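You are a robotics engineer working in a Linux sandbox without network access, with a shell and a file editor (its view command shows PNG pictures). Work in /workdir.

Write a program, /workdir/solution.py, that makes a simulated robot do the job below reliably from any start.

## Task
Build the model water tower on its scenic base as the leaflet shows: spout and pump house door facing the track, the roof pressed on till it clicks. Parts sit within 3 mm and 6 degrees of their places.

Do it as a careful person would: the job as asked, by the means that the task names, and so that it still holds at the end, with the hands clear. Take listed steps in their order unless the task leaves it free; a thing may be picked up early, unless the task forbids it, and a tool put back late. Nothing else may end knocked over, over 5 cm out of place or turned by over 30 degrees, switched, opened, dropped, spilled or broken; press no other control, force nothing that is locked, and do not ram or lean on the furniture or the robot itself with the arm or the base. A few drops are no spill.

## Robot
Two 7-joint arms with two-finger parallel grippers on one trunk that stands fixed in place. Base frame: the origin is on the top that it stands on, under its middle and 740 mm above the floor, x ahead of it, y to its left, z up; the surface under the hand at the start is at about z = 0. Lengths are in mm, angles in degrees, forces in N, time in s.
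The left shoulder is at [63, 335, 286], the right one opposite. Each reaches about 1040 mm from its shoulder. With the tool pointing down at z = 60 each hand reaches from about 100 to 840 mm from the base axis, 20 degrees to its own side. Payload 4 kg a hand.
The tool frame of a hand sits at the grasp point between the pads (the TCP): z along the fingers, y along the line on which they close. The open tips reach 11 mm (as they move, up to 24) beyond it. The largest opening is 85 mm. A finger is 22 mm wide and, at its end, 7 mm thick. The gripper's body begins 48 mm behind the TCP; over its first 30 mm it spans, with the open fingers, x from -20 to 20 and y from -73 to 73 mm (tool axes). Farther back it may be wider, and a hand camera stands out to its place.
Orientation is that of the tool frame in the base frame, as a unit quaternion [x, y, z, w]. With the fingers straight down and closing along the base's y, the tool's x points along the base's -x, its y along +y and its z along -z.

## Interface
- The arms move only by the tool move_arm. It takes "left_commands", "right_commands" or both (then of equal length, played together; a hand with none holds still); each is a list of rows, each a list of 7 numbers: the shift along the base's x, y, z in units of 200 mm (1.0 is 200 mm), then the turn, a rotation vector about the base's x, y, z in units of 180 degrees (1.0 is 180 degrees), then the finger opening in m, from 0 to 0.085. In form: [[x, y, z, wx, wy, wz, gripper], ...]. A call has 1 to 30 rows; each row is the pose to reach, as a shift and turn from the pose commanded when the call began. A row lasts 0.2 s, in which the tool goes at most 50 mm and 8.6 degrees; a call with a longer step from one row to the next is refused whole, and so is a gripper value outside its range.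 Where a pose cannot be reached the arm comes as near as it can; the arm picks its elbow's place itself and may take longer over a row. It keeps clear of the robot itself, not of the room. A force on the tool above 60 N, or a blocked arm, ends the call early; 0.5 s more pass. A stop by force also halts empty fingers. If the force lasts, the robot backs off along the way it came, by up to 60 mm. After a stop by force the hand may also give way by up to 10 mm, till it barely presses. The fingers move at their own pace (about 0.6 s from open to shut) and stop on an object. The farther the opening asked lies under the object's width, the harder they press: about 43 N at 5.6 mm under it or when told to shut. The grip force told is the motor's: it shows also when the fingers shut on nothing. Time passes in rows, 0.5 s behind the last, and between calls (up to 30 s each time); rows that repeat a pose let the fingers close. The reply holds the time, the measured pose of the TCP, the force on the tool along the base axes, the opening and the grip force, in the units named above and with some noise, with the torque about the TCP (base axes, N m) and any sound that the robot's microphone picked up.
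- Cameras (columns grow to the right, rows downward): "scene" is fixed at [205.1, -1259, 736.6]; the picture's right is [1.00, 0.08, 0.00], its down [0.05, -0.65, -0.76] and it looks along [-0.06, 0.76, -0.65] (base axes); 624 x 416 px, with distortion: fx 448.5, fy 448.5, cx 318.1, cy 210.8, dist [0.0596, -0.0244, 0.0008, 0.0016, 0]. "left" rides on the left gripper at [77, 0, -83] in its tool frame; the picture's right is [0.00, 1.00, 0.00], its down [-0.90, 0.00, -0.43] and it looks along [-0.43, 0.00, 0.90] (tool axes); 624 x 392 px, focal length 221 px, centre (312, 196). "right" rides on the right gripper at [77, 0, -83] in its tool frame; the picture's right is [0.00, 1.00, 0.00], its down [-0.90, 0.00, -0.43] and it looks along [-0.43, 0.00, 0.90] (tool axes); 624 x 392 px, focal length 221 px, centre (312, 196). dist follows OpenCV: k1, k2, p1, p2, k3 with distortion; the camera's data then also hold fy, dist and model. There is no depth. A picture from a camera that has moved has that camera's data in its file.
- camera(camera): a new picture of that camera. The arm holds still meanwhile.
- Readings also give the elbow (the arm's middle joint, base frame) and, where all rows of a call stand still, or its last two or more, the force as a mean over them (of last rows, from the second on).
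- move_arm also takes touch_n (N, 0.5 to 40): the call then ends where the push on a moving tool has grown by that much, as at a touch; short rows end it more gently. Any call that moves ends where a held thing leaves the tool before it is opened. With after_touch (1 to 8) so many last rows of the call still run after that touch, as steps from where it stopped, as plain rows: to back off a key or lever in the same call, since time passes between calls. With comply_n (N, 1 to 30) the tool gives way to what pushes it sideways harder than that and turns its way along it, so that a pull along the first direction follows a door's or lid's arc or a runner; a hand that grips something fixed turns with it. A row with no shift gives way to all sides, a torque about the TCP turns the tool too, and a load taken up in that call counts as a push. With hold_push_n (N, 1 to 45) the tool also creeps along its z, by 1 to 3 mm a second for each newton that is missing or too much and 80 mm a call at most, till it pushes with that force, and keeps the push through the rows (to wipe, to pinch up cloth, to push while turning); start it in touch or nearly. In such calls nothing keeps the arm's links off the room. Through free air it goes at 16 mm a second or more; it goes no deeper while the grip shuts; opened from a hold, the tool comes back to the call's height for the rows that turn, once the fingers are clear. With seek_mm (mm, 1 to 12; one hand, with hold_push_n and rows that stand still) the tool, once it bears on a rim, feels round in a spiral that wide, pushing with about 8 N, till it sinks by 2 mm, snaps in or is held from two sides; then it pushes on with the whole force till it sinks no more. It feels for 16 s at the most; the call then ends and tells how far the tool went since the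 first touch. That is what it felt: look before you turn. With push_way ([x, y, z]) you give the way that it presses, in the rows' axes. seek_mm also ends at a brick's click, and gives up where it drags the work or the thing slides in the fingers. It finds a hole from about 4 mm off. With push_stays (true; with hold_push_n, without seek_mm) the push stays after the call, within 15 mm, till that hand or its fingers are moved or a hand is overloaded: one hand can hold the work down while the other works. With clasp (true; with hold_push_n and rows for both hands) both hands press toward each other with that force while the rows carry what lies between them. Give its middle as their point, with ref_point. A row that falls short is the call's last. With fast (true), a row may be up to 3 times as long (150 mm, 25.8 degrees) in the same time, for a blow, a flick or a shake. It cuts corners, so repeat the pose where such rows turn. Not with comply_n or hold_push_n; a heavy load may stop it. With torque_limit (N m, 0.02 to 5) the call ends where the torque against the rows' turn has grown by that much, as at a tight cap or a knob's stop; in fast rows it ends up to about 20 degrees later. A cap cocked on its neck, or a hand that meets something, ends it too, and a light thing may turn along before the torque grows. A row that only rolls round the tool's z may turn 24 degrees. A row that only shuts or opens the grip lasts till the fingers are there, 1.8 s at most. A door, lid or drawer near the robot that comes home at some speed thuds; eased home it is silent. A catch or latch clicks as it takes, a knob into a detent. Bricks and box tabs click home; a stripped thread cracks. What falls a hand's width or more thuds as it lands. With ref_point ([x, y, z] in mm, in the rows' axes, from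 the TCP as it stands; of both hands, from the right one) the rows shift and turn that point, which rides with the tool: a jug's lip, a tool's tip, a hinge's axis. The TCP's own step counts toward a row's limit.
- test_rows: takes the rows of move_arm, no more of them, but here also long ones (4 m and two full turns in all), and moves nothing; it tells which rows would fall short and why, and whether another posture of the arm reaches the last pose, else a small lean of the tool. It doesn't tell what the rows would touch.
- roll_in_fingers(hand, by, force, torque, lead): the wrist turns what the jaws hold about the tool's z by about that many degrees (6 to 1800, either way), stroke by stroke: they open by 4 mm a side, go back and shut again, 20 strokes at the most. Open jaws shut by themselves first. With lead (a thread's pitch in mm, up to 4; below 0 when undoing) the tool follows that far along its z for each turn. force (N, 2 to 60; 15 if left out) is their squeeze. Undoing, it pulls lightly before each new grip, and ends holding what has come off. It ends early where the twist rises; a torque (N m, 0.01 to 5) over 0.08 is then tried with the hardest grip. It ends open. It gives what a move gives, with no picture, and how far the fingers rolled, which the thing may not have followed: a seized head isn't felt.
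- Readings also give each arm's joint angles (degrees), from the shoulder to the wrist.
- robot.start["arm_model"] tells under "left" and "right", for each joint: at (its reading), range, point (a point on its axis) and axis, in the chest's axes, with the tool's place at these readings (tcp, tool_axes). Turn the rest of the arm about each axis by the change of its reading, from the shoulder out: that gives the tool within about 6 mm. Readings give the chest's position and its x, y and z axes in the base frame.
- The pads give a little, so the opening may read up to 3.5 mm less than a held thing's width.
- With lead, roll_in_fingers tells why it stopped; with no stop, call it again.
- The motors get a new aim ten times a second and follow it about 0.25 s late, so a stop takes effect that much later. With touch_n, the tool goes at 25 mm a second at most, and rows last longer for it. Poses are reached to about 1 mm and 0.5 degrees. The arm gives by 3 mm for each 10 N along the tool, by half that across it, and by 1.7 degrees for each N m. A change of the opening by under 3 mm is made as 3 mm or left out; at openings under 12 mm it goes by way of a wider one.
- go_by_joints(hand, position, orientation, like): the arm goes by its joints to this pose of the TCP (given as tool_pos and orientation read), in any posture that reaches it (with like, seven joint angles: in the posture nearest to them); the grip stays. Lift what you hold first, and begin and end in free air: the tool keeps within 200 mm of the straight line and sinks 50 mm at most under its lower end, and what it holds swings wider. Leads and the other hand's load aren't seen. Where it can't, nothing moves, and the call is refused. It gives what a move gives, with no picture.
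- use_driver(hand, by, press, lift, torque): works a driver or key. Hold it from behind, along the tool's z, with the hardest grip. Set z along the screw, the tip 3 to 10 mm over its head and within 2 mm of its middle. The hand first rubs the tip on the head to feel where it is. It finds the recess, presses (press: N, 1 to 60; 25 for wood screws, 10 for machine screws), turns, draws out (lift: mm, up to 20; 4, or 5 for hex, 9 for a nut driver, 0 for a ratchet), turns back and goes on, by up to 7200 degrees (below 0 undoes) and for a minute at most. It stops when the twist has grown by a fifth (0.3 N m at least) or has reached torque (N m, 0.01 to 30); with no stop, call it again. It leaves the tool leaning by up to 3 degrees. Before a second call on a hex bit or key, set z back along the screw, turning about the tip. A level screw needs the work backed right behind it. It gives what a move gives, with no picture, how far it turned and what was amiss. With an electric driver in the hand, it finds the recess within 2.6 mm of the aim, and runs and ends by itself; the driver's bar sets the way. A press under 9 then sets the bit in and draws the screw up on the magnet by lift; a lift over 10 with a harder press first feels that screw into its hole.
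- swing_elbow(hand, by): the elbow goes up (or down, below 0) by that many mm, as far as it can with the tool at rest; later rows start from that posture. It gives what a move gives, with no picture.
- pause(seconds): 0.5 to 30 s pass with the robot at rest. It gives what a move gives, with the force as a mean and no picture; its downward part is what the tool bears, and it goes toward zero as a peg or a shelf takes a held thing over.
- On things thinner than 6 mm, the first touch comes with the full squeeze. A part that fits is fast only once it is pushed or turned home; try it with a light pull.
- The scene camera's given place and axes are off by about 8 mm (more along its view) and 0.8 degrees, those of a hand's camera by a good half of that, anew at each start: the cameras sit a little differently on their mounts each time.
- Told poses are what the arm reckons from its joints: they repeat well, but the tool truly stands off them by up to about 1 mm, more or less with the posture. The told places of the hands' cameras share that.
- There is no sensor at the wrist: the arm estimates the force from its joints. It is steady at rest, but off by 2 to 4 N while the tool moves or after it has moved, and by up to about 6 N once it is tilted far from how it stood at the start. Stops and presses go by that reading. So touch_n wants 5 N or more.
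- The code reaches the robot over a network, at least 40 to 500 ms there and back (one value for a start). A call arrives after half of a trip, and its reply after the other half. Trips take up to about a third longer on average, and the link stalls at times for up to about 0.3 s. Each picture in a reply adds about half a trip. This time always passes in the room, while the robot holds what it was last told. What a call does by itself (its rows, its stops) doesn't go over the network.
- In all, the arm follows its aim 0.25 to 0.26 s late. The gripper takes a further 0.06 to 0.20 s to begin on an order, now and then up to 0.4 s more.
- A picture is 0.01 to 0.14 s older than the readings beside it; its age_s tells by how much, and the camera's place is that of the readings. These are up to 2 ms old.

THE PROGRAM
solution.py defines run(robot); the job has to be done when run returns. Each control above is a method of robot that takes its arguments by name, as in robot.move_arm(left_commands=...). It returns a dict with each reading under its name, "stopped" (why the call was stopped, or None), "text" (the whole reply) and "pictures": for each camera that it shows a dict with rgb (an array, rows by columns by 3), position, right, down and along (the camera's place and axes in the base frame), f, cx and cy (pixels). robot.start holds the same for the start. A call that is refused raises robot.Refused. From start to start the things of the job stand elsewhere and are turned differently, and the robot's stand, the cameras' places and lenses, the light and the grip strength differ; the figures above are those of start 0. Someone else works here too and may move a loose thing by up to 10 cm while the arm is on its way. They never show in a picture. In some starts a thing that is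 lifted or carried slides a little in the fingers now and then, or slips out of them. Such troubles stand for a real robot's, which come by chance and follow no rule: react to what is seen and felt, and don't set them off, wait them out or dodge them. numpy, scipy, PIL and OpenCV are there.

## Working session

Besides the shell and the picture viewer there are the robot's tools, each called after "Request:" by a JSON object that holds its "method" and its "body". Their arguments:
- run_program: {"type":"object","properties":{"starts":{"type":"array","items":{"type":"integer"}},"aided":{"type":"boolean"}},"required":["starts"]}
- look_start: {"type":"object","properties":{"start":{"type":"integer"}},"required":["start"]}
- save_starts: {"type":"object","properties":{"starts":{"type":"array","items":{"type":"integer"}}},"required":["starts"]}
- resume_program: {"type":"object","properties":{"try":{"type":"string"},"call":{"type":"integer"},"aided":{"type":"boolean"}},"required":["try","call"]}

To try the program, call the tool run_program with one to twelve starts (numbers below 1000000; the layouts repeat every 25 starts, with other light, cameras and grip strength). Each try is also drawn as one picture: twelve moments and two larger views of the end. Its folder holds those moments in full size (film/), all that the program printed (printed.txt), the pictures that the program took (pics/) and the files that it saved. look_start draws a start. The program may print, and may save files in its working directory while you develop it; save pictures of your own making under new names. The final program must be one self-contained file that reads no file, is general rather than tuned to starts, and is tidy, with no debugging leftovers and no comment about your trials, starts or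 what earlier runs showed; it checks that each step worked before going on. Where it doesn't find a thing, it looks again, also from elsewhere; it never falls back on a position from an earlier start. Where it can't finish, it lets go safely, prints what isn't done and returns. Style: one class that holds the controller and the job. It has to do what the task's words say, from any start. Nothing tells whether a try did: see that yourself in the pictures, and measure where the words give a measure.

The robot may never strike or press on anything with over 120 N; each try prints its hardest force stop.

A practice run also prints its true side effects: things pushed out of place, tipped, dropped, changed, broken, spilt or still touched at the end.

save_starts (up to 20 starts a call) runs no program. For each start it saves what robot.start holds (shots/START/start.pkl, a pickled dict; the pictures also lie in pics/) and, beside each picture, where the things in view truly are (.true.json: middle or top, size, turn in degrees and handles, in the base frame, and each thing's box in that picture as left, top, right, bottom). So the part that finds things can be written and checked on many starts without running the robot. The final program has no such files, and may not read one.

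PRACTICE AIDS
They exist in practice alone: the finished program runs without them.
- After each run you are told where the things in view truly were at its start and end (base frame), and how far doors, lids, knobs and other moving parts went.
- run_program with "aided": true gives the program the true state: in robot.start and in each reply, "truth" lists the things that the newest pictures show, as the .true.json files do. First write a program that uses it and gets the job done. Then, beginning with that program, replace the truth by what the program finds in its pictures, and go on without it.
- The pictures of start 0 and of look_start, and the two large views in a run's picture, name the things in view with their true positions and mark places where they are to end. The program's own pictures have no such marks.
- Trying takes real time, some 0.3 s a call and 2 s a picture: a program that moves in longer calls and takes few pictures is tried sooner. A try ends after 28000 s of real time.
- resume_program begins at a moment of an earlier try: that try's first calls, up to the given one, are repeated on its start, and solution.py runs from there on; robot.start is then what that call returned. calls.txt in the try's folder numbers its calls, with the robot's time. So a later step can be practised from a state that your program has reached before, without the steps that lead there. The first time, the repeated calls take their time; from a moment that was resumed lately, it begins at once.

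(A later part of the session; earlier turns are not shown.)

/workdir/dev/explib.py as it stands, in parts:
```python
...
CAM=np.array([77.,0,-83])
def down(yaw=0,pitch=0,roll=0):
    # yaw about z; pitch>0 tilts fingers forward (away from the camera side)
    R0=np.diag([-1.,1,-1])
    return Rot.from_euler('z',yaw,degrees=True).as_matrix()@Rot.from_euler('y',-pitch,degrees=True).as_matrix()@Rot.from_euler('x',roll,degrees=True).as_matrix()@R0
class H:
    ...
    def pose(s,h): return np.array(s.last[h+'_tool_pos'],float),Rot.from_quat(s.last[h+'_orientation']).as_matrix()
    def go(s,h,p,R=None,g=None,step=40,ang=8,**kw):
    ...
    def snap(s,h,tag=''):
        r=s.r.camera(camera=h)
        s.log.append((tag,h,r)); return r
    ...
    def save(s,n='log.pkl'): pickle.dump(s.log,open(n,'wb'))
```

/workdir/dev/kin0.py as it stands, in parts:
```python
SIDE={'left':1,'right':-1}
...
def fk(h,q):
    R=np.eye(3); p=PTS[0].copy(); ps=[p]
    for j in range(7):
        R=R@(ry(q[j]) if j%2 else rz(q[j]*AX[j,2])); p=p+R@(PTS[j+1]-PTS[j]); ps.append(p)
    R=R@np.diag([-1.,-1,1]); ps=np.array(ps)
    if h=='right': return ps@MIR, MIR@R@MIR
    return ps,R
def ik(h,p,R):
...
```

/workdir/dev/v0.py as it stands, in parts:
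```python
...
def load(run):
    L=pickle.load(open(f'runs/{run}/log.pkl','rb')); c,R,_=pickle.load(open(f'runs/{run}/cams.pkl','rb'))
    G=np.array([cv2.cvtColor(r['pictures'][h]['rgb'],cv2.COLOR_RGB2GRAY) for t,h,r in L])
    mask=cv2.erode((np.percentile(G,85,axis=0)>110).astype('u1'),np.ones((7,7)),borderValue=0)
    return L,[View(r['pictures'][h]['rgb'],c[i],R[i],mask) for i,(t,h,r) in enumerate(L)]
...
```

View /workdir/tmp/a.png

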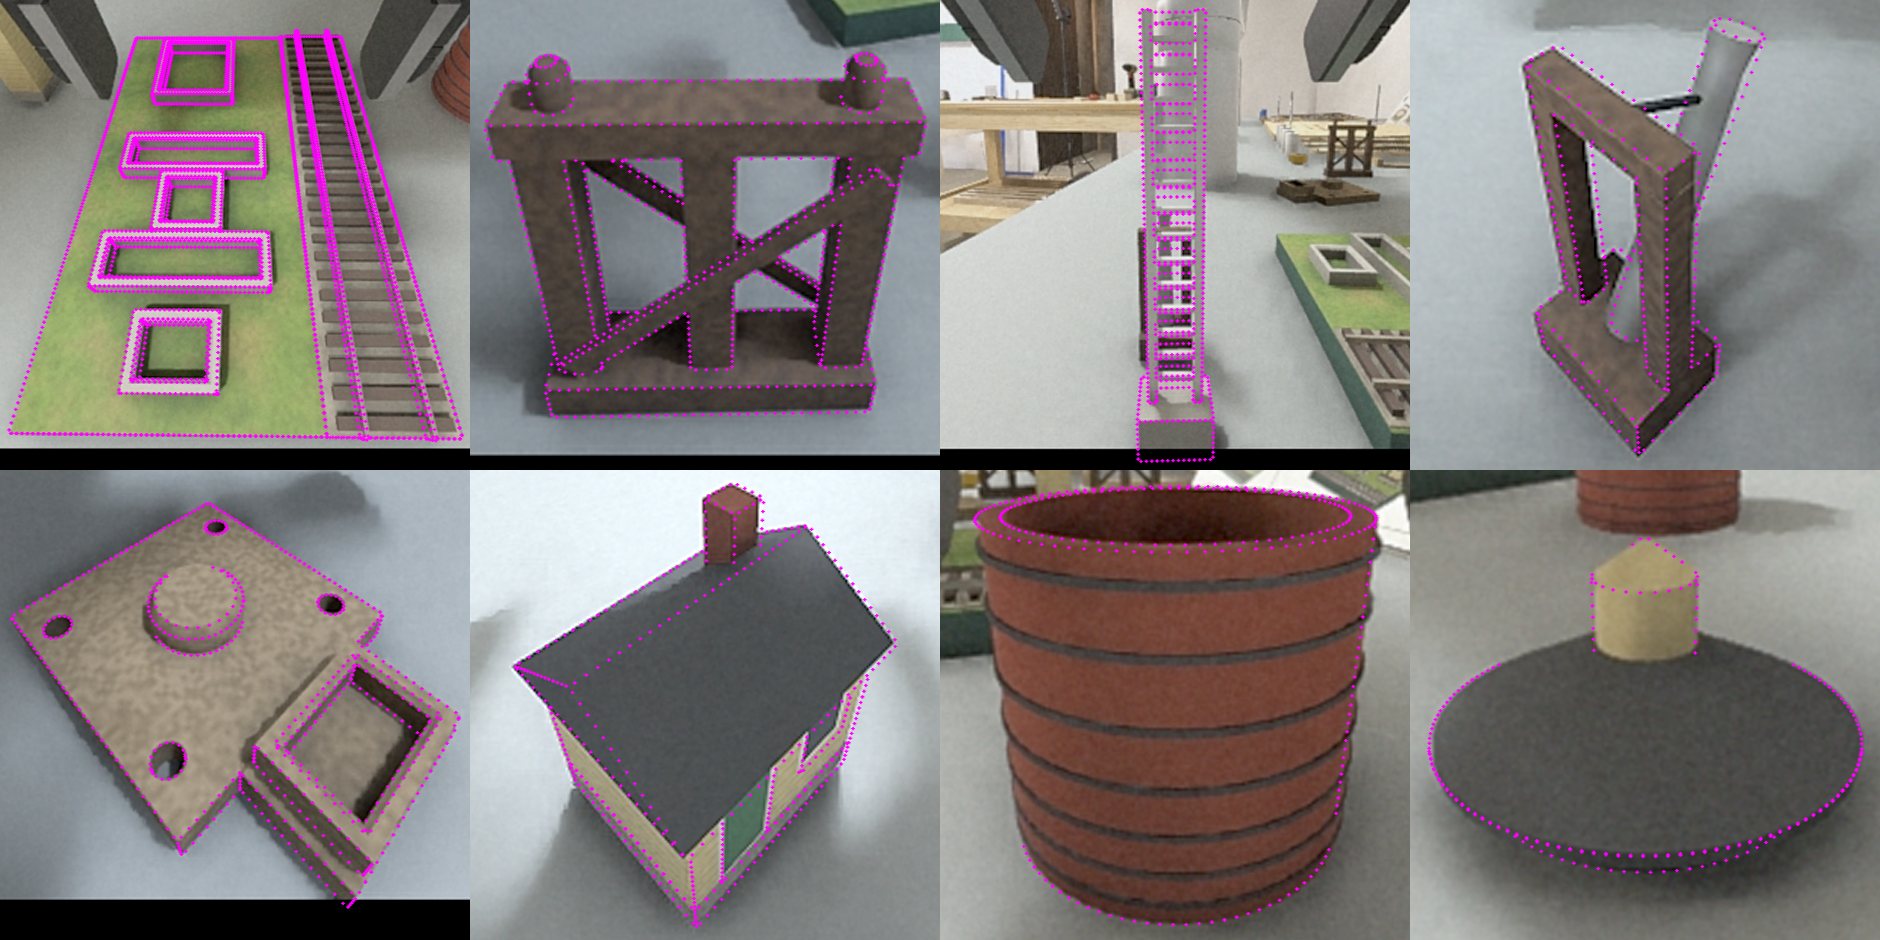

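```bash
cd /workdir; cat > tmp/c.py <<'E'
exec(open('dev/explib.py').read()); exec(open('dev/kin0.py').read())
np.set_printoptions(precision=2,suppress=True,linewidth=160)
for run in ('006_start0','007_start13','007_start12'):
    L=pickle.load(open(f'runs/{run}/log.pkl','rb'))
    A=[];b=[]
    for t,h,r in L:
        p,R=r['pose']; c=r['pictures'][h]['position']; A.append(np.c_[R,np.eye(3)]); b.append(c-p)
    A=np.vstack(A); b=np.hstack(b); x=np.linalg.lstsq(A,b,rcond=None)[0]; print(run,x,(A@x-b).reshape(-1,3).std(0))
    print((A@x-b).reshape(-1,3)[:6].tolist().__repr__()[:0], [np.round(e,1).tolist() for e in (A@x-b).reshape(-1,3)[:8]])
import glob
for i in (0,1,2,3,4,6,7,8,13,12):
    d=pickle.load(open(f'shots/{i}/start.pkl','rb'))
    print(i,[ (Rot.from_quat(d[h+'_orientation']).as_matrix().T@(d['pictures'][h]['position']-d[h+'_tool_pos'])).round(1).tolist() for h in SIDE],[ (fk(h,d[h+'_joint angles'])[0][-1]-d[h+'_tool_pos']).round(1).tolist() for h in SIDE])
E
python3 tmp/c.py
```

```text
006_start0 [ 76.85   0.   -83.17   0.31   0.74  -0.32] [0.16 0.16 0.17]
 [[0.0, -0.1, -0.1], [0.1, 0.2, -0.1], [-0.1, 0.0, -0.1], [0.3, 0.2, 0.0], [0.2, -0.1, -0.2], [-0.0, 0.0, 0.2], [-0.2, 0.2, 0.3], [0.2, -0.1, 0.0]]
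007_start13 [ 76.89   0.03 -82.96   0.43   0.7   -2.15] [0.19 0.18 0.16]
 [[0.0, 0.0, 0.2], [0.2, -0.1, -0.2], [0.2, 0.2, -0.1], [0.2, 0.2, -0.1], [0.1, -0.2, 0.2], [-0.2, 0.1, 0.1], [-0.0, -0.3, -0.1], [-0.1, 0.3, -0.0]]
007_start12 [ 76.96   0.01 -82.85  -0.18   0.59   0.06] [0.13 0.13 0.17]
 [[-0.1, -0.0, 0.2], [-0.1, -0.1, 0.2], [0.1, -0.1, -0.0], [-0.1, 0.1, -0.2], [0.0, -0.1, -0.0], [-0.0, 0.3, 0.0], [-0.1, -0.2, -0.1], [0.1, 0.1, -0.0]]
0 [[76.3, -0.2, -80.9], [76.7, 0.4, -82.8]] [[-0.1, -0.2, 0.3], [-0.5, -0.5, 0.3]]
1 [[76.6, -0.2, -81.8], [76.8, 0.4, -82.7]] [[-0.2, 0.8, -0.2], [0.4, 0.0, 0.5]]
2 [[77.3, 0.7, -80.9], [77.7, -0.2, -82.8]] [[0.8, 0.3, -0.4], [-0.6, -0.8, -0.2]]
3 [[77.1, 0.4, -81.5], [77.5, -0.1, -82.9]] [[-0.3, -0.6, 0.1], [-0.5, -0.0, 0.0]]
4 [[77.1, -0.6, -81.5], [76.3, -0.7, -83.0]] [[0.1, 0.4, 0.7], [0.0, 0.0, -0.5]]
6 [[77.4, 0.3, -81.6], [77.4, -0.4, -83.0]] [[0.1, -0.5, -0.2], [0.2, -0.1, 0.4]]
7 [[76.7, 0.4, -81.5], [77.4, 0.2, -83.0]] [[-0.6, -0.2, -0.4], [0.4, -0.1, -0.3]]
8 [[76.7, 0.9, -81.2], [77.7, 0.6, -82.6]] [[0.3, 0.3, 0.1], [0.2, -0.4, 0.3]]
13 [[76.3, 0.6, -80.9], [77.3, 0.7, -83.1]] [[0.1, -0.2, 0.1], [-0.1, 0.5, 0.1]]
12 [[76.6, 0.3, -81.3], [77.0, 0.3, -82.9]] [[-0.1, 0.1, -0.2], [-0.4, 0.2, 0.0]]
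```

```bash
cd /workdir; cat > tmp/m.py <<'E'
import pickle,cv2,numpy as np
def proj(p,X):
    Y=(X-p['position'])@np.array([p['right'],p['down'],p['along']]).T; u=Y[...,:2]/np.maximum(Y[...,2:],1)
    r2=(u**2).sum(-1,keepdims=True); d=p.get('dist',[0]*5); u=u*(1+d[0]*r2+d[1]*r2**2)
    return (u*p['f']+[p['cx']-.5,p['cy']-.5]).astype('f4')
def rect(i,o,U,V,ru,rv,s,g=50):
    p=pickle.load(open(f'shots/{i}/start.pkl','rb'))['pictures']['scene']
    u,w=np.meshgrid(np.arange(*ru,s),np.arange(rv[1],rv[0],-s)); Q=proj(p,np.array(o)+u[...,None]*np.array(U)+w[...,None]*np.array(V))
    im=cv2.remap(p['rgb'][:,:,::-1],Q[...,0],Q[...,1],cv2.INTER_CUBIC); im=(255*(im/255.)**.7).astype('u1')
    for a in range(int(np.ceil(ru[0]/g))*g,ru[1],g):
        for b in range(int(np.ceil(rv[0]/g))*g,rv[1],g): cv2.drawMarker(im,(int((a-ru[0])/s),int((rv[1]-b)/s)),(255,0,255),0,7)
        cv2.putText(im,str(a),(int((a-ru[0])/s),12),0,.35,(0,0,255))
    for b in range(int(np.ceil(rv[0]/g))*g,rv[1],g): cv2.putText(im,str(b),(0,int((rv[1]-b)/s)),0,.35,(0,0,255))
    return im
X,Y,Z=np.eye(3)
r1=[rect(i,[0,0,85],X,Y,(-160,160),(-160,160),.7) for i in(6,22)]+[rect(11,[0,0,0],X,Z,(-400,240),(-20,620),1.4),rect(6,[0,0,0],X,Z,(-400,240),(-20,620),1.4)]
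r2=[rect(10,[0,0,0],X,Y,(-600,1000),(-1000,1000),4,100),rect(21,[0,0,260],X,Y,(-800,800),(-1000,1000),4,100),rect(2,[0,0,0],X,Y,(-600,1000),(-1200,800),4,100),rect(9,[0,0,0],X,Y,(-600,1000),(-1000,1000),4,100)]
a=np.hstack(r1); b=np.hstack(r2); b=cv2.copyMakeBorder(b,0,0,0,a.shape[1]-b.shape[1],0)
cv2.imwrite('tmp/a.png',np.vstack([a,b]))
E
python3 tmp/m.py
```

```text
(no output)
```

View /workdir/tmp/a.png

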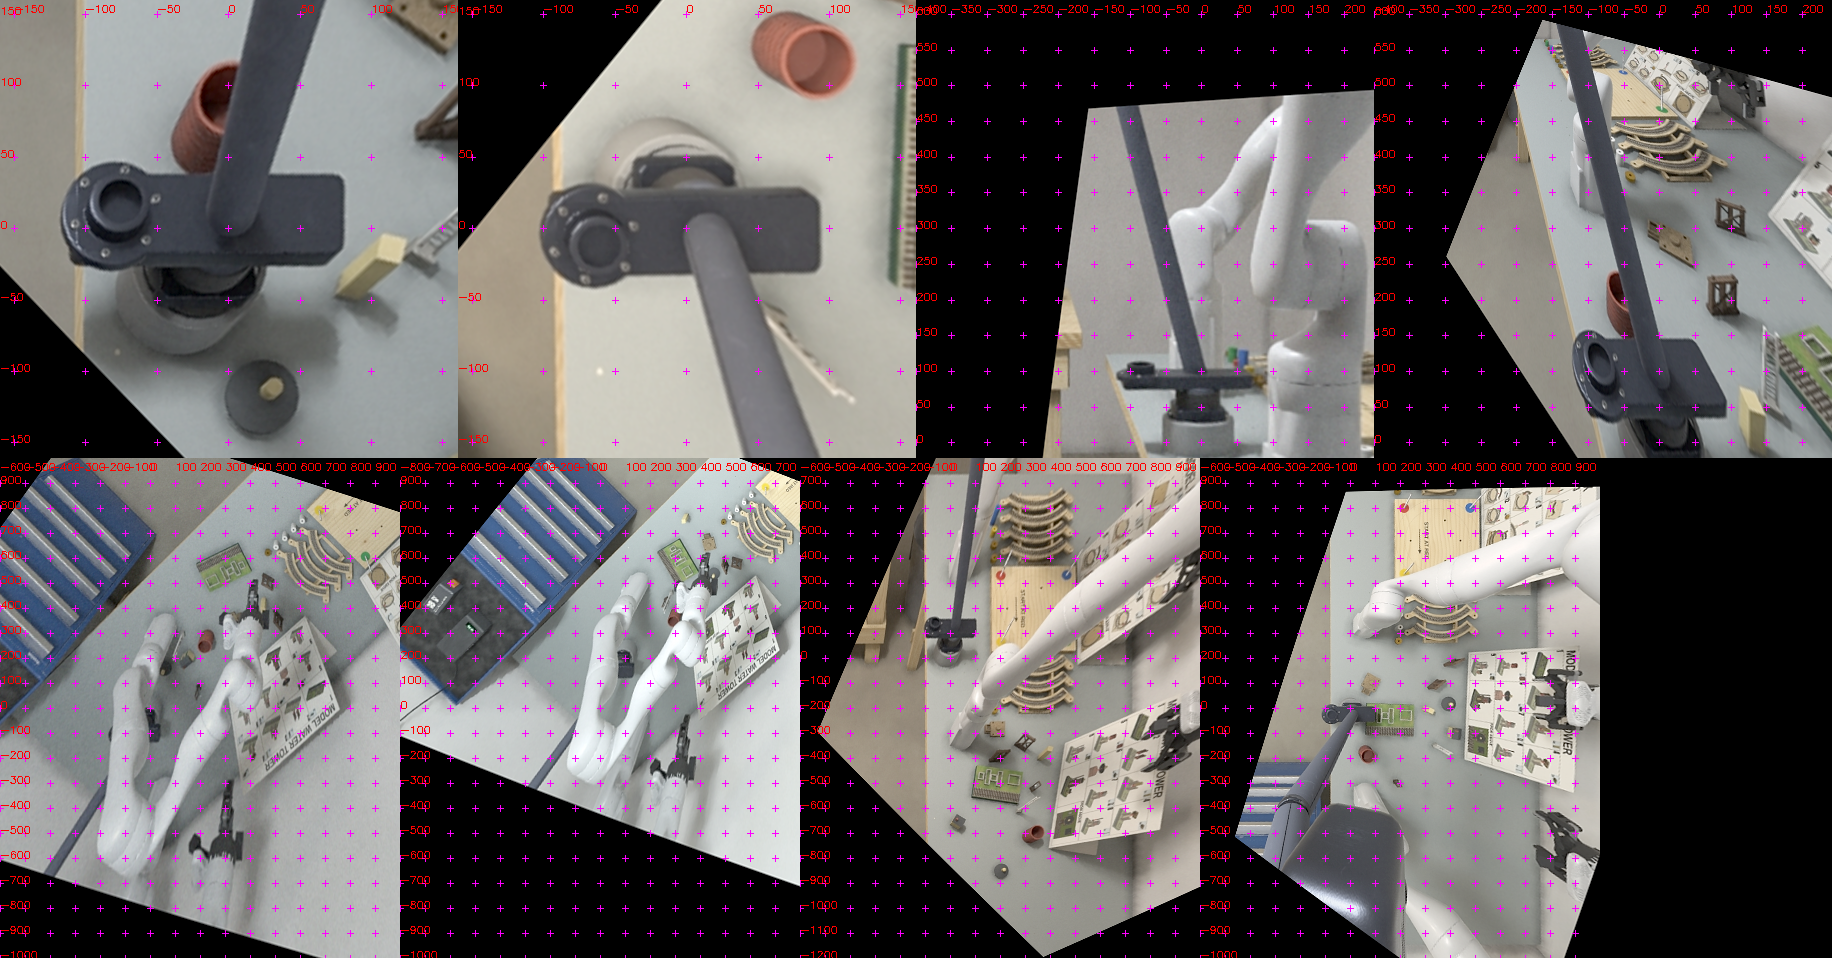

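```bash
cd /workdir; cat > dev/e5.py <<'E'
def run(robot):
    s=H(robot); h='right'; np.set_printoptions(precision=2,suppress=True,linewidth=160)
    def gj(p,R):
        q=ik(h,p,R); t0=s.last['time']; t=time.time()
        try: s.last=robot.go_by_joints(hand=h,position=list(map(float,p)),orientation=Rot.from_matrix(R).as_quat().tolist(),like=q.tolist())
        except robot.Refused as e: print('refused',e); return
        print('gj',q,s.last[h+'_joint angles'],s.pose(h)[0]-p,'dt',round(s.last['time']-t0,1),round(time.time()-t,1))
    def err(tag,p,R):
        a,B=s.pose(h); print(tag,a-p,Rot.from_matrix(B@R.T).as_rotvec(degrees=True),s.last[h+'_wrist_force'],s.last['time'])
    def cam(tag):
        r=robot.camera(camera=h)['pictures'][h]; a,B=s.pose(h); print(tag,r['position']-a-B@CAM)
    gj([250,-700,250],down(60)); print(s.last['text'][:60], [k for k in s.last])
    gj([330,-250,300],down(100)); gj([330,-250,300],down(-20)); gj([0,-700,300],down(0)); gj([100,-800,200],down(100))
    R=down(100)
    for p in ([100,-800,100],[102,-800,100],[102,-799.5,100],[102,-799.5,90],[102,-799.5,80]):
        p=np.array(p,float)
        for k in range(3):
            s.go(h,p,R,step=25); err('go',p,R)
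        cam('  cam'); s.last=robot.pause(seconds=1); err('  pause',p,R); cam('  cam')
    for g in (.085,.06,.04,.02,0):
        s.go(h,[100,-900,40],R,g); s.snap(h,('fing',g,s.last[h+'_finger_gap'])); s.log[-1][2]['pose']=s.pose(h)
        s.go(h,[100,-900,0],R,touch_n=6); err('touch',np.zeros(3),R); print(s.last[h+'_finger_gap'],s.last['stopped'],s.last['time'])
        s.last=robot.pause(seconds=.5); err(' rest',np.zeros(3),R)
        s.last=robot.move_arm(right_commands=[[0,0,1/200,0,0,0,g]]); err(' +1',np.zeros(3),R)
        s.last=robot.move_arm(right_commands=[[0,0,2/200,0,0,0,g]]); err(' +2',np.zeros(3),R)
        s.go(h,[100,-900,40],R)
    print(s.last['text'])
    s.save()
E
cat dev/explib.py dev/kin0.py dev/e5.py > solution.py
```

```text
(no output)
```

Request:
{"method": "run_program", "body": {"starts": [0], "aided": true}}

```text
start 0: the program ran to its end; ended at 98 s after 70 calls; force stops 0; side effects: none; picture: runs/008_start0/film.png
truly, at the start (base frame, mm): scenic base middle [232.0, -561.0, 11.0], turned 8.0 degrees; timber bent middle [319.0, -352.0, 34.0], turned -87.0 degrees; timber bent middle [236.0, -294.0, 34.0], turned -84.0 degrees; pipe housing middle [276.0, -438.0, 31.0], turned -177.0 degrees; tower ladder middle [94.0, -635.0, 59.0], turned -79.0 degrees; pump house middle [461.0, -754.0, 26.0], turned -167.0 degrees; tank platform middle [188.0, -379.0, 8.0], turned -64.0 degrees; water tank middle [309.0, -691.0, 25.0], turned 172.0 degrees; water spout middle [81.0, -595.0, 25.0], turned -167.0 degrees; tank roof middle [216.0, -814.0, 16.0], turned 55.0 degrees; helix leaflet middle [619.0, 165.0, 133.0], turned -90.0 degrees; track curve middle [352.0, -61.0, 20.0], turned -90.0 degrees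; track curve middle [352.0, -125.0, 20.0], turned -90.0 degrees; track curve middle [352.0, -189.0, 20.0], turned -90.0 degrees; white spacer middle [187.0, -35.0, 19.0], turned -90.0 degrees; white spacer middle [187.0, -83.0, 19.0], turned -90.0 degrees
truly, at the end (base frame, mm): scenic base middle [232.0, -561.0, 11.0], turned 8.0 degrees; timber bent middle [319.0, -352.0, 34.0], turned -87.0 degrees; timber bent middle [236.0, -294.0, 34.0], turned -84.0 degrees; pipe housing middle [276.0, -438.0, 31.0], turned -177.0 degrees; pump house middle [461.0, -754.0, 26.0], turned -167.0 degrees; tank platform middle [188.0, -379.0, 8.0], turned -64.0 degrees; water tank middle [309.0, -691.0, 25.0], turned 172.0 degrees; tank roof middle [216.0, -814.0, 16.0], turned 55.0 degrees; helix leaflet middle [619.0, 165.0, 133.0], turned -90.0 degrees; track curve middle [352.0, -61.0, 20.0], turned -90.0 degrees; track curve middle [352.0, -125.0, 20.0], turned -90.0 degrees; track curve middle [352.0, -189.0, 20.0], turned -90.0 degrees; white spacer middle [187.0, -35.0, 19.0], turned -90.0 degrees; white spacer middle [187.0, -83.0, 19.0], turned -90.0 degrees
ool got 79.9
 rest [ 100.1 -900.    22.3] [ 0.    0.   -0.18] [0.4, 0.9, 2.4] 81.1
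 +1 [ 100.3 -899.7   23.2] [ 0.    0.   -0.18] [-0.1, 0.0, 1.5] 82.0
 +2 [ 100.2 -899.9   25.3] [ 0.    0.   -0.18] [-0.5, 1.2, 0.6] 82.9
go right [ 100 -900    0] err [ 0.  -0.2 24. ] 0.24 F [-2.0, 0.3, 0.4] gap 20.0 0.1 J [-84.8, 52.8, 2.5, 78.2, -2.7, 49.2, 7.8] stopped in row 1 (right hand): the force on the tool changed by as much as was asked; the commanded pose now lies on the row's line, as far along as the tool got t 87.2 [] 0.7
touch [ 100.  -900.2   24. ] [ 0.16  0.01 -0.18] [-2.0, 0.3, 0.4] 87.2
20.0 stopped in row 1 (right hand): the force on the tool changed by as much as was asked; the commanded pose now lies on the row's line, as far along as the tool got 87.2
 rest [ 100.  -900.4   24. ] [ 0.16  0.01 -0.18] [-2.2, 0.3, 0.0] 88.3
 +1 [ 100.2 -900.4   25. ] [ 0.16  0.01 -0.18] [-1.4, 1.2, -0.2] 89.2
 +2 [ 100.3 -900.5   27.1] [ 0.16  0.01 -0.18] [-1.0, 1.6, -1.5] 90.0
go right [ 100 -900    0] err [-0.1  0.5 23.7] 0.24 F [-0.7, -0.4, 1.4] gap 0.0 32.0 J [-84.7, 52.6, 2.6, 78.8, -2.9, 48.5, 8.0] stopped in row 2 (right hand): the force on the tool changed by as much as was asked; the commanded pose now lies on the row's line, as far along as the tool got t 93.8 [] 1.1
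touch [  99.9 -899.5   23.7] [-0.16 -0.01 -0.18] [-0.7, -0.4, 1.4] 93.8
0.0 stopped in row 2 (right hand): the force on the tool changed by as much as was asked; the commanded pose now lies on the row's line, as far along as the tool got 93.8
 rest [  99.8 -899.8   23.7] [-0.16 -0.01 -0.18] [-0.6, -0.9, 0.7] 95.0
 +1 [ 100.1 -900.4   24.7] [-0.16 -0.01 -0.18] [-0.3, 1.3, 0.1] 95.8
 +2 [ 100.1 -900.6   26.7] [-0.16 -0.01 -0.18] [0.3, 0.5, -0.8] 96.7
time: 97.6
left_tool_pos: [542.6, -28.2, 287.4]
left_orientation: [0.0, 1.0, 0.0, 0.0]
left_wrist_force: [0.3, -0.2, 0.2]
left_moment: [0.01, 0.01, -0.01]
left_finger_gap: 85.1
left_finger_force: 0.0
left_joint angles: [32.1, 43.6, -11.7, 46.1, 8.1, 90.9, 139.5]
left_elbow: [308.2, 180.9, 591.1]
right_tool_pos: [100.0, -899.0, 39.4]
right_orientation: [0.768, -0.641, 0.0, 0.0]
right_wrist_force: [-1.5, -0.2, -1.0]
right_moment: [-0.02, -0.22, -0.02]
right_finger_gap: 0.0
right_finger_force: 32.2
right_joint angles: [-84.7, 51.2, 2.6, 78.5, -2.7, 50.4, 8.4]
right_elbow: [85.1, -656.9, 548.8]
right joints allow a turn about the tool's z of: [220.0, -210.0]
chest position: [-0.1, -0.0, 285.9]
chest axes: [[1.0, 0.0, 0.0], [0.0, 1.0, 0.0], [0.0, 0.0, 1.0]]
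```

```bash
cd /workdir; grep -av "^go right" $(ls -d runs/*/ | tail -1)printed.txt | head -75 | cut -c1-330
```

```text
gj [-62.82  17.76   0.    96.08   0.    66.17 -57.18] [-61.7, 17.7, 1.9, 96.2, -0.7, 66.1, -56.2] [ 0.3 -0.3  0.1] dt 2.4 1.1
time: 2.4
left_tool_pos: [542.6, -28.1, 287.3]
left_orientat ['stopped', 'text', 'time', 'left_tool_pos', 'left_orientation', 'left_wrist_force', 'left_moment', 'left_finger_gap', 'left_finger_force', 'left_joint angles', 'left_elbow', 'right_tool_pos', 'right_orientation', 'right_wrist_force', 'right_moment', 'right_finger_gap', 'right_finger_force', 'right_joint angles', '
gj [ 16.5   -2.39   0.   110.31   0.    72.08 -96.5 ] [15.8, -2.3, -0.5, 110.2, 0.1, 72.3, -96.4] [-0.3 -0.2  0.2] dt 4.2 1.6
gj [ 16.5   -2.39   0.   110.31   0.    72.08 143.5 ] [21.0, -2.4, 4.7, 110.4, 0.0, 72.1, 143.5] [ 0.1  0.3 -0.3] dt 12.9 4.8
gj [-99.21  10.1    0.    96.65   0.    73.25 -80.79] [-94.6, 10.1, 5.8, 96.7, -1.1, 73.3, -79.4] [ 0.1 -0.5 -0.2] dt 12.1 4.8
gj [-85.14  27.6    0.    90.73   0.    61.67   5.14] [-85.2, 27.7, 0.2, 90.5, -0.1, 61.9, 5.2] [0.  0.  0.1] dt 5.1 2.1
go [-0.3  0.4 -0.4] [0.16 0.01 0.23] [-1.7, -0.5, 0.9] 38.6
go [-0.4 -0.3 -0.1] [-0.32 -0.03  0.14] [-0.8, 0.1, 0.0] 39.4
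go [ 0.8 -0.4 -0.1] [0.16 0.01 0.14] [-1.8, -1.2, -1.3] 40.3
  cam [ 0.42  0.93 -0.08]
  pause [ 0.7 -0.2 -0.1] [0.16 0.01 0.14] [-1.9, -1.1, -1.0] 42.2
  cam [ 0.52  0.83 -0.08]
go [ 0.3 -0.1  0.3] [ 0.16  0.01 -0.34] [-2.0, 0.4, 0.3] 43.3
go [0.3 0.3 0. ] [-0.32 -0.03  0.14] [1.0, 0.4, -0.9] 44.2
go [-0.9 -0.1  0.4] [0.16 0.01 0.14] [-0.7, 0.1, -0.9] 45.0
  cam [ 0.42  1.03 -0.48]
  pause [-0.8  0.   0.4] [0.16 0.01 0.14] [-0.3, 0.1, -1.0] 47.0
  cam [ 0.62  0.93 -0.28]
go [ 0.3 -0.2  0.1] [0.16 0.01 0.14] [-0.7, 0.1, -0.2] 48.1
go [ 0.1  0.1 -0.2] [-0.32 -0.03 -0.34] [-0.3, -1.0, -1.0] 49.0
go [ 0.1 -0.1 -0.3] [0.07 0.09 0.14] [1.0, 0.0, -1.0] 49.9
  cam [ 0.32  0.7  -0.38]
  pause [ 0.1  0.  -0.2] [0.07 0.09 0.14] [1.1, 0.2, -1.0] 51.9
  cam [ 0.32  0.6  -0.38]
go [ 0.2 -0.2  0. ] [0.07 0.09 0.14] [-0.3, -0.3, 1.8] 52.9
go [-0.5  0.   0. ] [ 0.16  0.01 -0.34] [-0.9, 0.4, -0.1] 53.8
go [-0.2  0.2 -0.1] [-0.32 -0.03  0.23] [-1.1, -0.3, -0.2] 54.6
  cam [ 0.27  0.61 -0.03]
  pause [-0.2  0.2 -0.1] [-0.32 -0.03  0.23] [-1.0, -0.2, -0.3] 56.5
  cam [ 0.27  0.51 -0.03]
go [ 0.8  0.3 -0.2] [ 0.16  0.01 -0.34] [1.3, 0.4, 2.4] 57.7
go [-0.5  0.2  0.1] [0.16 0.01 0.23] [-0.2, 0.1, 0.5] 58.6
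go [-0.3 -0.9  0. ] [-0.32 -0.03  0.3 ] [0.3, 0.8, 1.4] 59.5
  cam [ 0.27  0.99 -0.03]
  pause [-0.3 -0.8  0.1] [-0.32 -0.03  0.3 ] [0.3, 0.8, 1.3] 61.5
  cam [ 0.17  0.79 -0.13]
touch [ 100.7 -899.3   10.5] [ 0.16  0.01 -0.18] [-1.6, -1.0, 2.0] 65.5
85.1 stopped in row 1 (right hand): the force on the tool changed by as much as was asked; the commanded pose now lies on the row's line, as far along as the tool got 65.5
 rest [ 100.7 -899.6   10.6] [ 0.16  0.01 -0.18] [-1.4, -1.2, 1.5] 66.7
 +1 [ 100.7 -899.7   11.5] [ 0.16  0.01 -0.18] [-1.7, -0.5, -0.3] 67.5
 +2 [ 100.6 -899.8   14.2] [ 0.    0.   -0.18] [-0.2, 0.7, -0.1] 68.4
touch [ 100.  -899.9   18.4] [ 0.16  0.01 -0.18] [-0.3, 1.7, 2.0] 72.8
60.5 stopped in row 2 (right hand): the force on the tool changed by as much as was asked; the commanded pose now lies on the row's line, as far along as the tool got 72.8
 rest [  99.9 -900.1   18.4] [ 0.16  0.01 -0.18] [0.0, 1.3, 1.5] 74.0
 +1 [  99.8 -900.1   19.6] [ 0.16  0.01 -0.18] [-0.2, 1.6, 0.1] 74.8
 +2 [  99.8 -900.    21.9] [ 0.16  0.01 -0.18] [0.1, 0.2, -1.0] 75.7
touch [ 100.1 -899.9   22.2] [ 0.    0.   -0.18] [0.3, 1.2, 3.0] 79.9
40.5 stopped in row 2 (right hand): the force on the tool changed by as much as was asked; the commanded pose now lies on the row's line, as far along as the tool got 79.9
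 rest [ 100.1 -900.    22.3] [ 0.    0.   -0.18] [0.4, 0.9, 2.4] 81.1
 +1 [ 100.3 -899.7   23.2] [ 0.    0.   -0.18] [-0.1, 0.0, 1.5] 82.0
 +2 [ 100.2 -899.9   25.3] [ 0.    0.   -0.18] [-0.5, 1.2, 0.6] 82.9
touch [ 100.  -900.2   24. ] [ 0.16  0.01 -0.18] [-2.0, 0.3, 0.4] 87.2
20.0 stopped in row 1 (right hand): the force on the tool changed by as much as was asked; the commanded pose now lies on the row's line, as far along as the tool got 87.2
 rest [ 100.  -900.4   24. ] [ 0.16  0.01 -0.18] [-2.2, 0.3, 0.0] 88.3
 +1 [ 100.2 -900.4   25. ] [ 0.16  0.01 -0.18] [-1.4, 1.2, -0.2] 89.2
 +2 [ 100.3 -900.5   27.1] [ 0.16  0.01 -0.18] [-1.0, 1.6, -1.5] 90.0
touch [  99.9 -899.5   23.7] [-0.16 -0.01 -0.18] [-0.7, -0.4, 1.4] 93.8
0.0 stopped in row 2 (right hand): the force on the tool changed by as much as was asked; the commanded pose now lies on the row's line, as far along as the tool got 93.8
 rest [  99.8 -899.8   23.7] [-0.16 -0.01 -0.18] [-0.6, -0.9, 0.7] 95.0
 +1 [ 100.1 -900.4   24.7] [-0.16 -0.01 -0.18] [-0.3, 1.3, 0.1] 95.8
 +2 [ 100.1 -900.6   26.7] [-0.16 -0.01 -0.18] [0.3, 0.5, -0.8] 96.7
time: 97.6
left_tool_pos: [542.6, -28.2, 287.4]
left_orientation: [0.0, 1.0, 0.0, 0.0]
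left_wrist_force: [0.3, -0.2, 0.2]
left_moment: [0.01, 0.01, -0.01]
left_finger_gap: 85.1
left_finger_force: 0.0
left_joint angles: [32.1, 43.6, -11.7, 46.1, 8.1, 90.9, 139.5]
left_elbow: [308.2, 180.9, 591.1]
right_tool_pos: [100.0, -899.0, 39.4]
right_orientation: [0.768, -0.641, 0.0, 0.0]
right_wrist_force: [-1.5, -0.2, -1.0]
```

```bash
cd /workdir; cat > dev/e6.py <<'E'
def run(robot):
    s=H(robot); h='right'; np.set_printoptions(precision=2,suppress=True,linewidth=200)
    s.go(h,[100,-800,150],down(90))
    def series(tag,row,n,reps=1):
        out=[]; J=[]; p0,R0=s.pose(h)
        for k in range(n):
            s.last=robot.move_arm(right_commands=[[*(np.array(row[:3])/200),*(np.array(row[3:])/180),.085]]*reps)
            p,R=s.pose(h); out.append([*(p-p0),*Rot.from_matrix(R@R0.T).as_rotvec(degrees=True)]); J.append(s.last[h+'_joint angles'])
        out=np.array(out); k=np.argmax(np.abs(row)); print(tag,out[:,k],'others sd',out.std(0))
    series('zero',[0,0,0,0,0,0],8)
    series('x+.2',[.2,0,0,0,0,0],14); series('x-.2',[-.2,0,0,0,0,0],14)
    series('y+.2',[0,.2,0,0,0,0],14); series('z+.2',[0,0,.2,0,0,0],14)
    series('x+.7',[.7,0,0,0,0,0],10); series('x+3.3',[3.3,0,0,0,0,0],10)
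    series('rx+.1',[0,0,0,.1,0,0],14); series('rz+.1',[0,0,0,0,0,.1],14); series('rz+1.2',[0,0,0,0,0,1.2],8)
    s.go(h,[100,-800,150],down(120,15))
    series('x+.2',[.2,0,0,0,0,0],14); series('rx+.1',[0,0,0,.1,0,0],14)
E
cat dev/explib.py dev/kin0.py dev/e6.py > solution.py
```

```text
(no output)
```

Request:
{"method": "run_program", "body": {"starts": [0], "aided": true}}

```text
start 0: the program ran to its end; ended at 133 s after 150 calls; force stops 0; side effects: none; picture: runs/009_start0/film.png
truly, at the start (base frame, mm): scenic base middle [232.0, -561.0, 11.0], turned 8.0 degrees; timber bent middle [319.0, -352.0, 34.0], turned -87.0 degrees; timber bent middle [236.0, -294.0, 34.0], turned -84.0 degrees; pipe housing middle [276.0, -438.0, 31.0], turned -177.0 degrees; tower ladder middle [94.0, -635.0, 59.0], turned -79.0 degrees; pump house middle [461.0, -754.0, 26.0], turned -167.0 degrees; tank platform middle [188.0, -379.0, 8.0], turned -64.0 degrees; water tank middle [309.0, -691.0, 25.0], turned 172.0 degrees; water spout middle [81.0, -595.0, 25.0], turned -167.0 degrees; tank roof middle [216.0, -814.0, 16.0], turned 55.0 degrees; helix leaflet middle [619.0, 165.0, 133.0], turned -90.0 degrees; track curve middle [352.0, -61.0, 20.0], turned -90.0 degrees; track curve middle [352.0, -125.0, 20.0], turned -90.0 degrees; track curve middle [352.0, -189.0, 20.0], turned -90.0 degrees; white spacer middle [187.0, -35.0, 19.0], turned -90.0 degrees; white spacer middle [187.0, -83.0, 19.0], turned -90.0 degrees
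truly, at the end (base frame, mm): scenic base middle [232.0, -561.0, 11.0], turned 8.0 degrees; timber bent middle [319.0, -352.0, 34.0], turned -87.0 degrees; timber bent middle [236.0, -294.0, 34.0], turned -84.0 degrees; pipe housing middle [276.0, -438.0, 31.0], turned -177.0 degrees; tower ladder middle [94.0, -635.0, 59.0], turned -79.0 degrees; pump house middle [461.0, -754.0, 26.0], turned -167.0 degrees; tank platform middle [188.0, -379.0, 8.0], turned -64.0 degrees; water tank middle [309.0, -691.0, 25.0], turned 172.0 degrees; water spout middle [81.0, -595.0, 25.0], turned -167.0 degrees; tank roof middle [216.0, -814.0, 16.0], turned 55.0 degrees; helix leaflet middle [619.0, 165.0, 133.0], turned -90.0 degrees; track curve middle [352.0, -61.0, 20.0], turned -90.0 degrees; track curve middle [352.0, -125.0, 20.0], turned -90.0 degrees; track curve middle [352.0, -189.0, 20.0], turned -90.0 degrees; white spacer middle [187.0, -35.0, 19.0], turned -90.0 degrees; white spacer middle [187.0, -83.0, 19.0], turned -90.0 degrees
zero [-0.2 -0.2 -0.2 -0.2 -0.2 -0.2 -0.2 -0.2] others sd [0.   0.   0.03 0.   0.   0.  ]
x+.2 [0.  0.  0.  1.  0.9 0.9 0.9 0.9 1.9 1.8 1.8 1.8 1.8 2.9] others sd [0.83 0.18 0.1  0.   0.   0.  ]
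x-.2 [-0.1 -1.5 -1.4 -1.4 -1.4 -1.4 -2.  -2.  -2.  -2.  -2.  -3.3 -3.2 -3.2] others sd [0.84 0.06 0.08 0.   0.   0.  ]
y+.2 [0.  0.  1.  1.  1.  1.  1.  1.9 1.9 1.9 1.9 1.9 2.9 3. ] others sd [0.12 0.88 0.1  0.   0.   0.  ]
z+.2 [-0.1  1.1  0.9  0.9  0.9  1.9  1.8  1.8  1.8  1.8  2.8  2.7  2.7  2.7] others sd [0.13 0.03 0.84 0.   0.   0.  ]
x+.7 [0.9 0.9 2.1 3.  2.9 4.  5.2 5.1 6.1 7. ] others sd [2.01 0.35 0.13 0.   0.   0.  ]
x+3.3 [ 3.   6.4 10.1 13.3 16.5 19.5 23.  26.3 29.5 32.8] others sd [9.45 0.22 0.4  0.   0.   0.  ]
rx+.1 [0.   0.   0.   0.49 0.49 0.49 0.49 0.49 0.97 0.97 0.97 0.97 0.97 1.54] others sd [0.03 0.1  0.05 0.44 0.02 0.  ]
rz+.1 [0.   0.49 0.49 0.49 0.49 0.49 0.97 0.97 0.97 0.97 0.97 1.46 1.46 1.46] others sd [0.   0.03 0.   0.   0.01 0.43]
rz+1.2 [1.46 2.35 3.81 4.87 6.08 7.22 8.52 9.5 ] others sd [0.2  0.   0.2  0.05 0.03 2.69]
x+.2 [0.2 0.2 0.2 0.2 1.2 1.2 1.2 1.2 1.2 2.3 2.3 2.3 2.3 2.3] others sd [0.84 0.16 0.09 0.   0.   0.  ]
rx+.1 [0.   0.   0.   0.   0.42 0.42 0.42 0.42 0.42 0.94 0.94 0.9  0.9  0.9 ] others sd [0.48 0.1  0.11 0.37 0.06 0.06]
```

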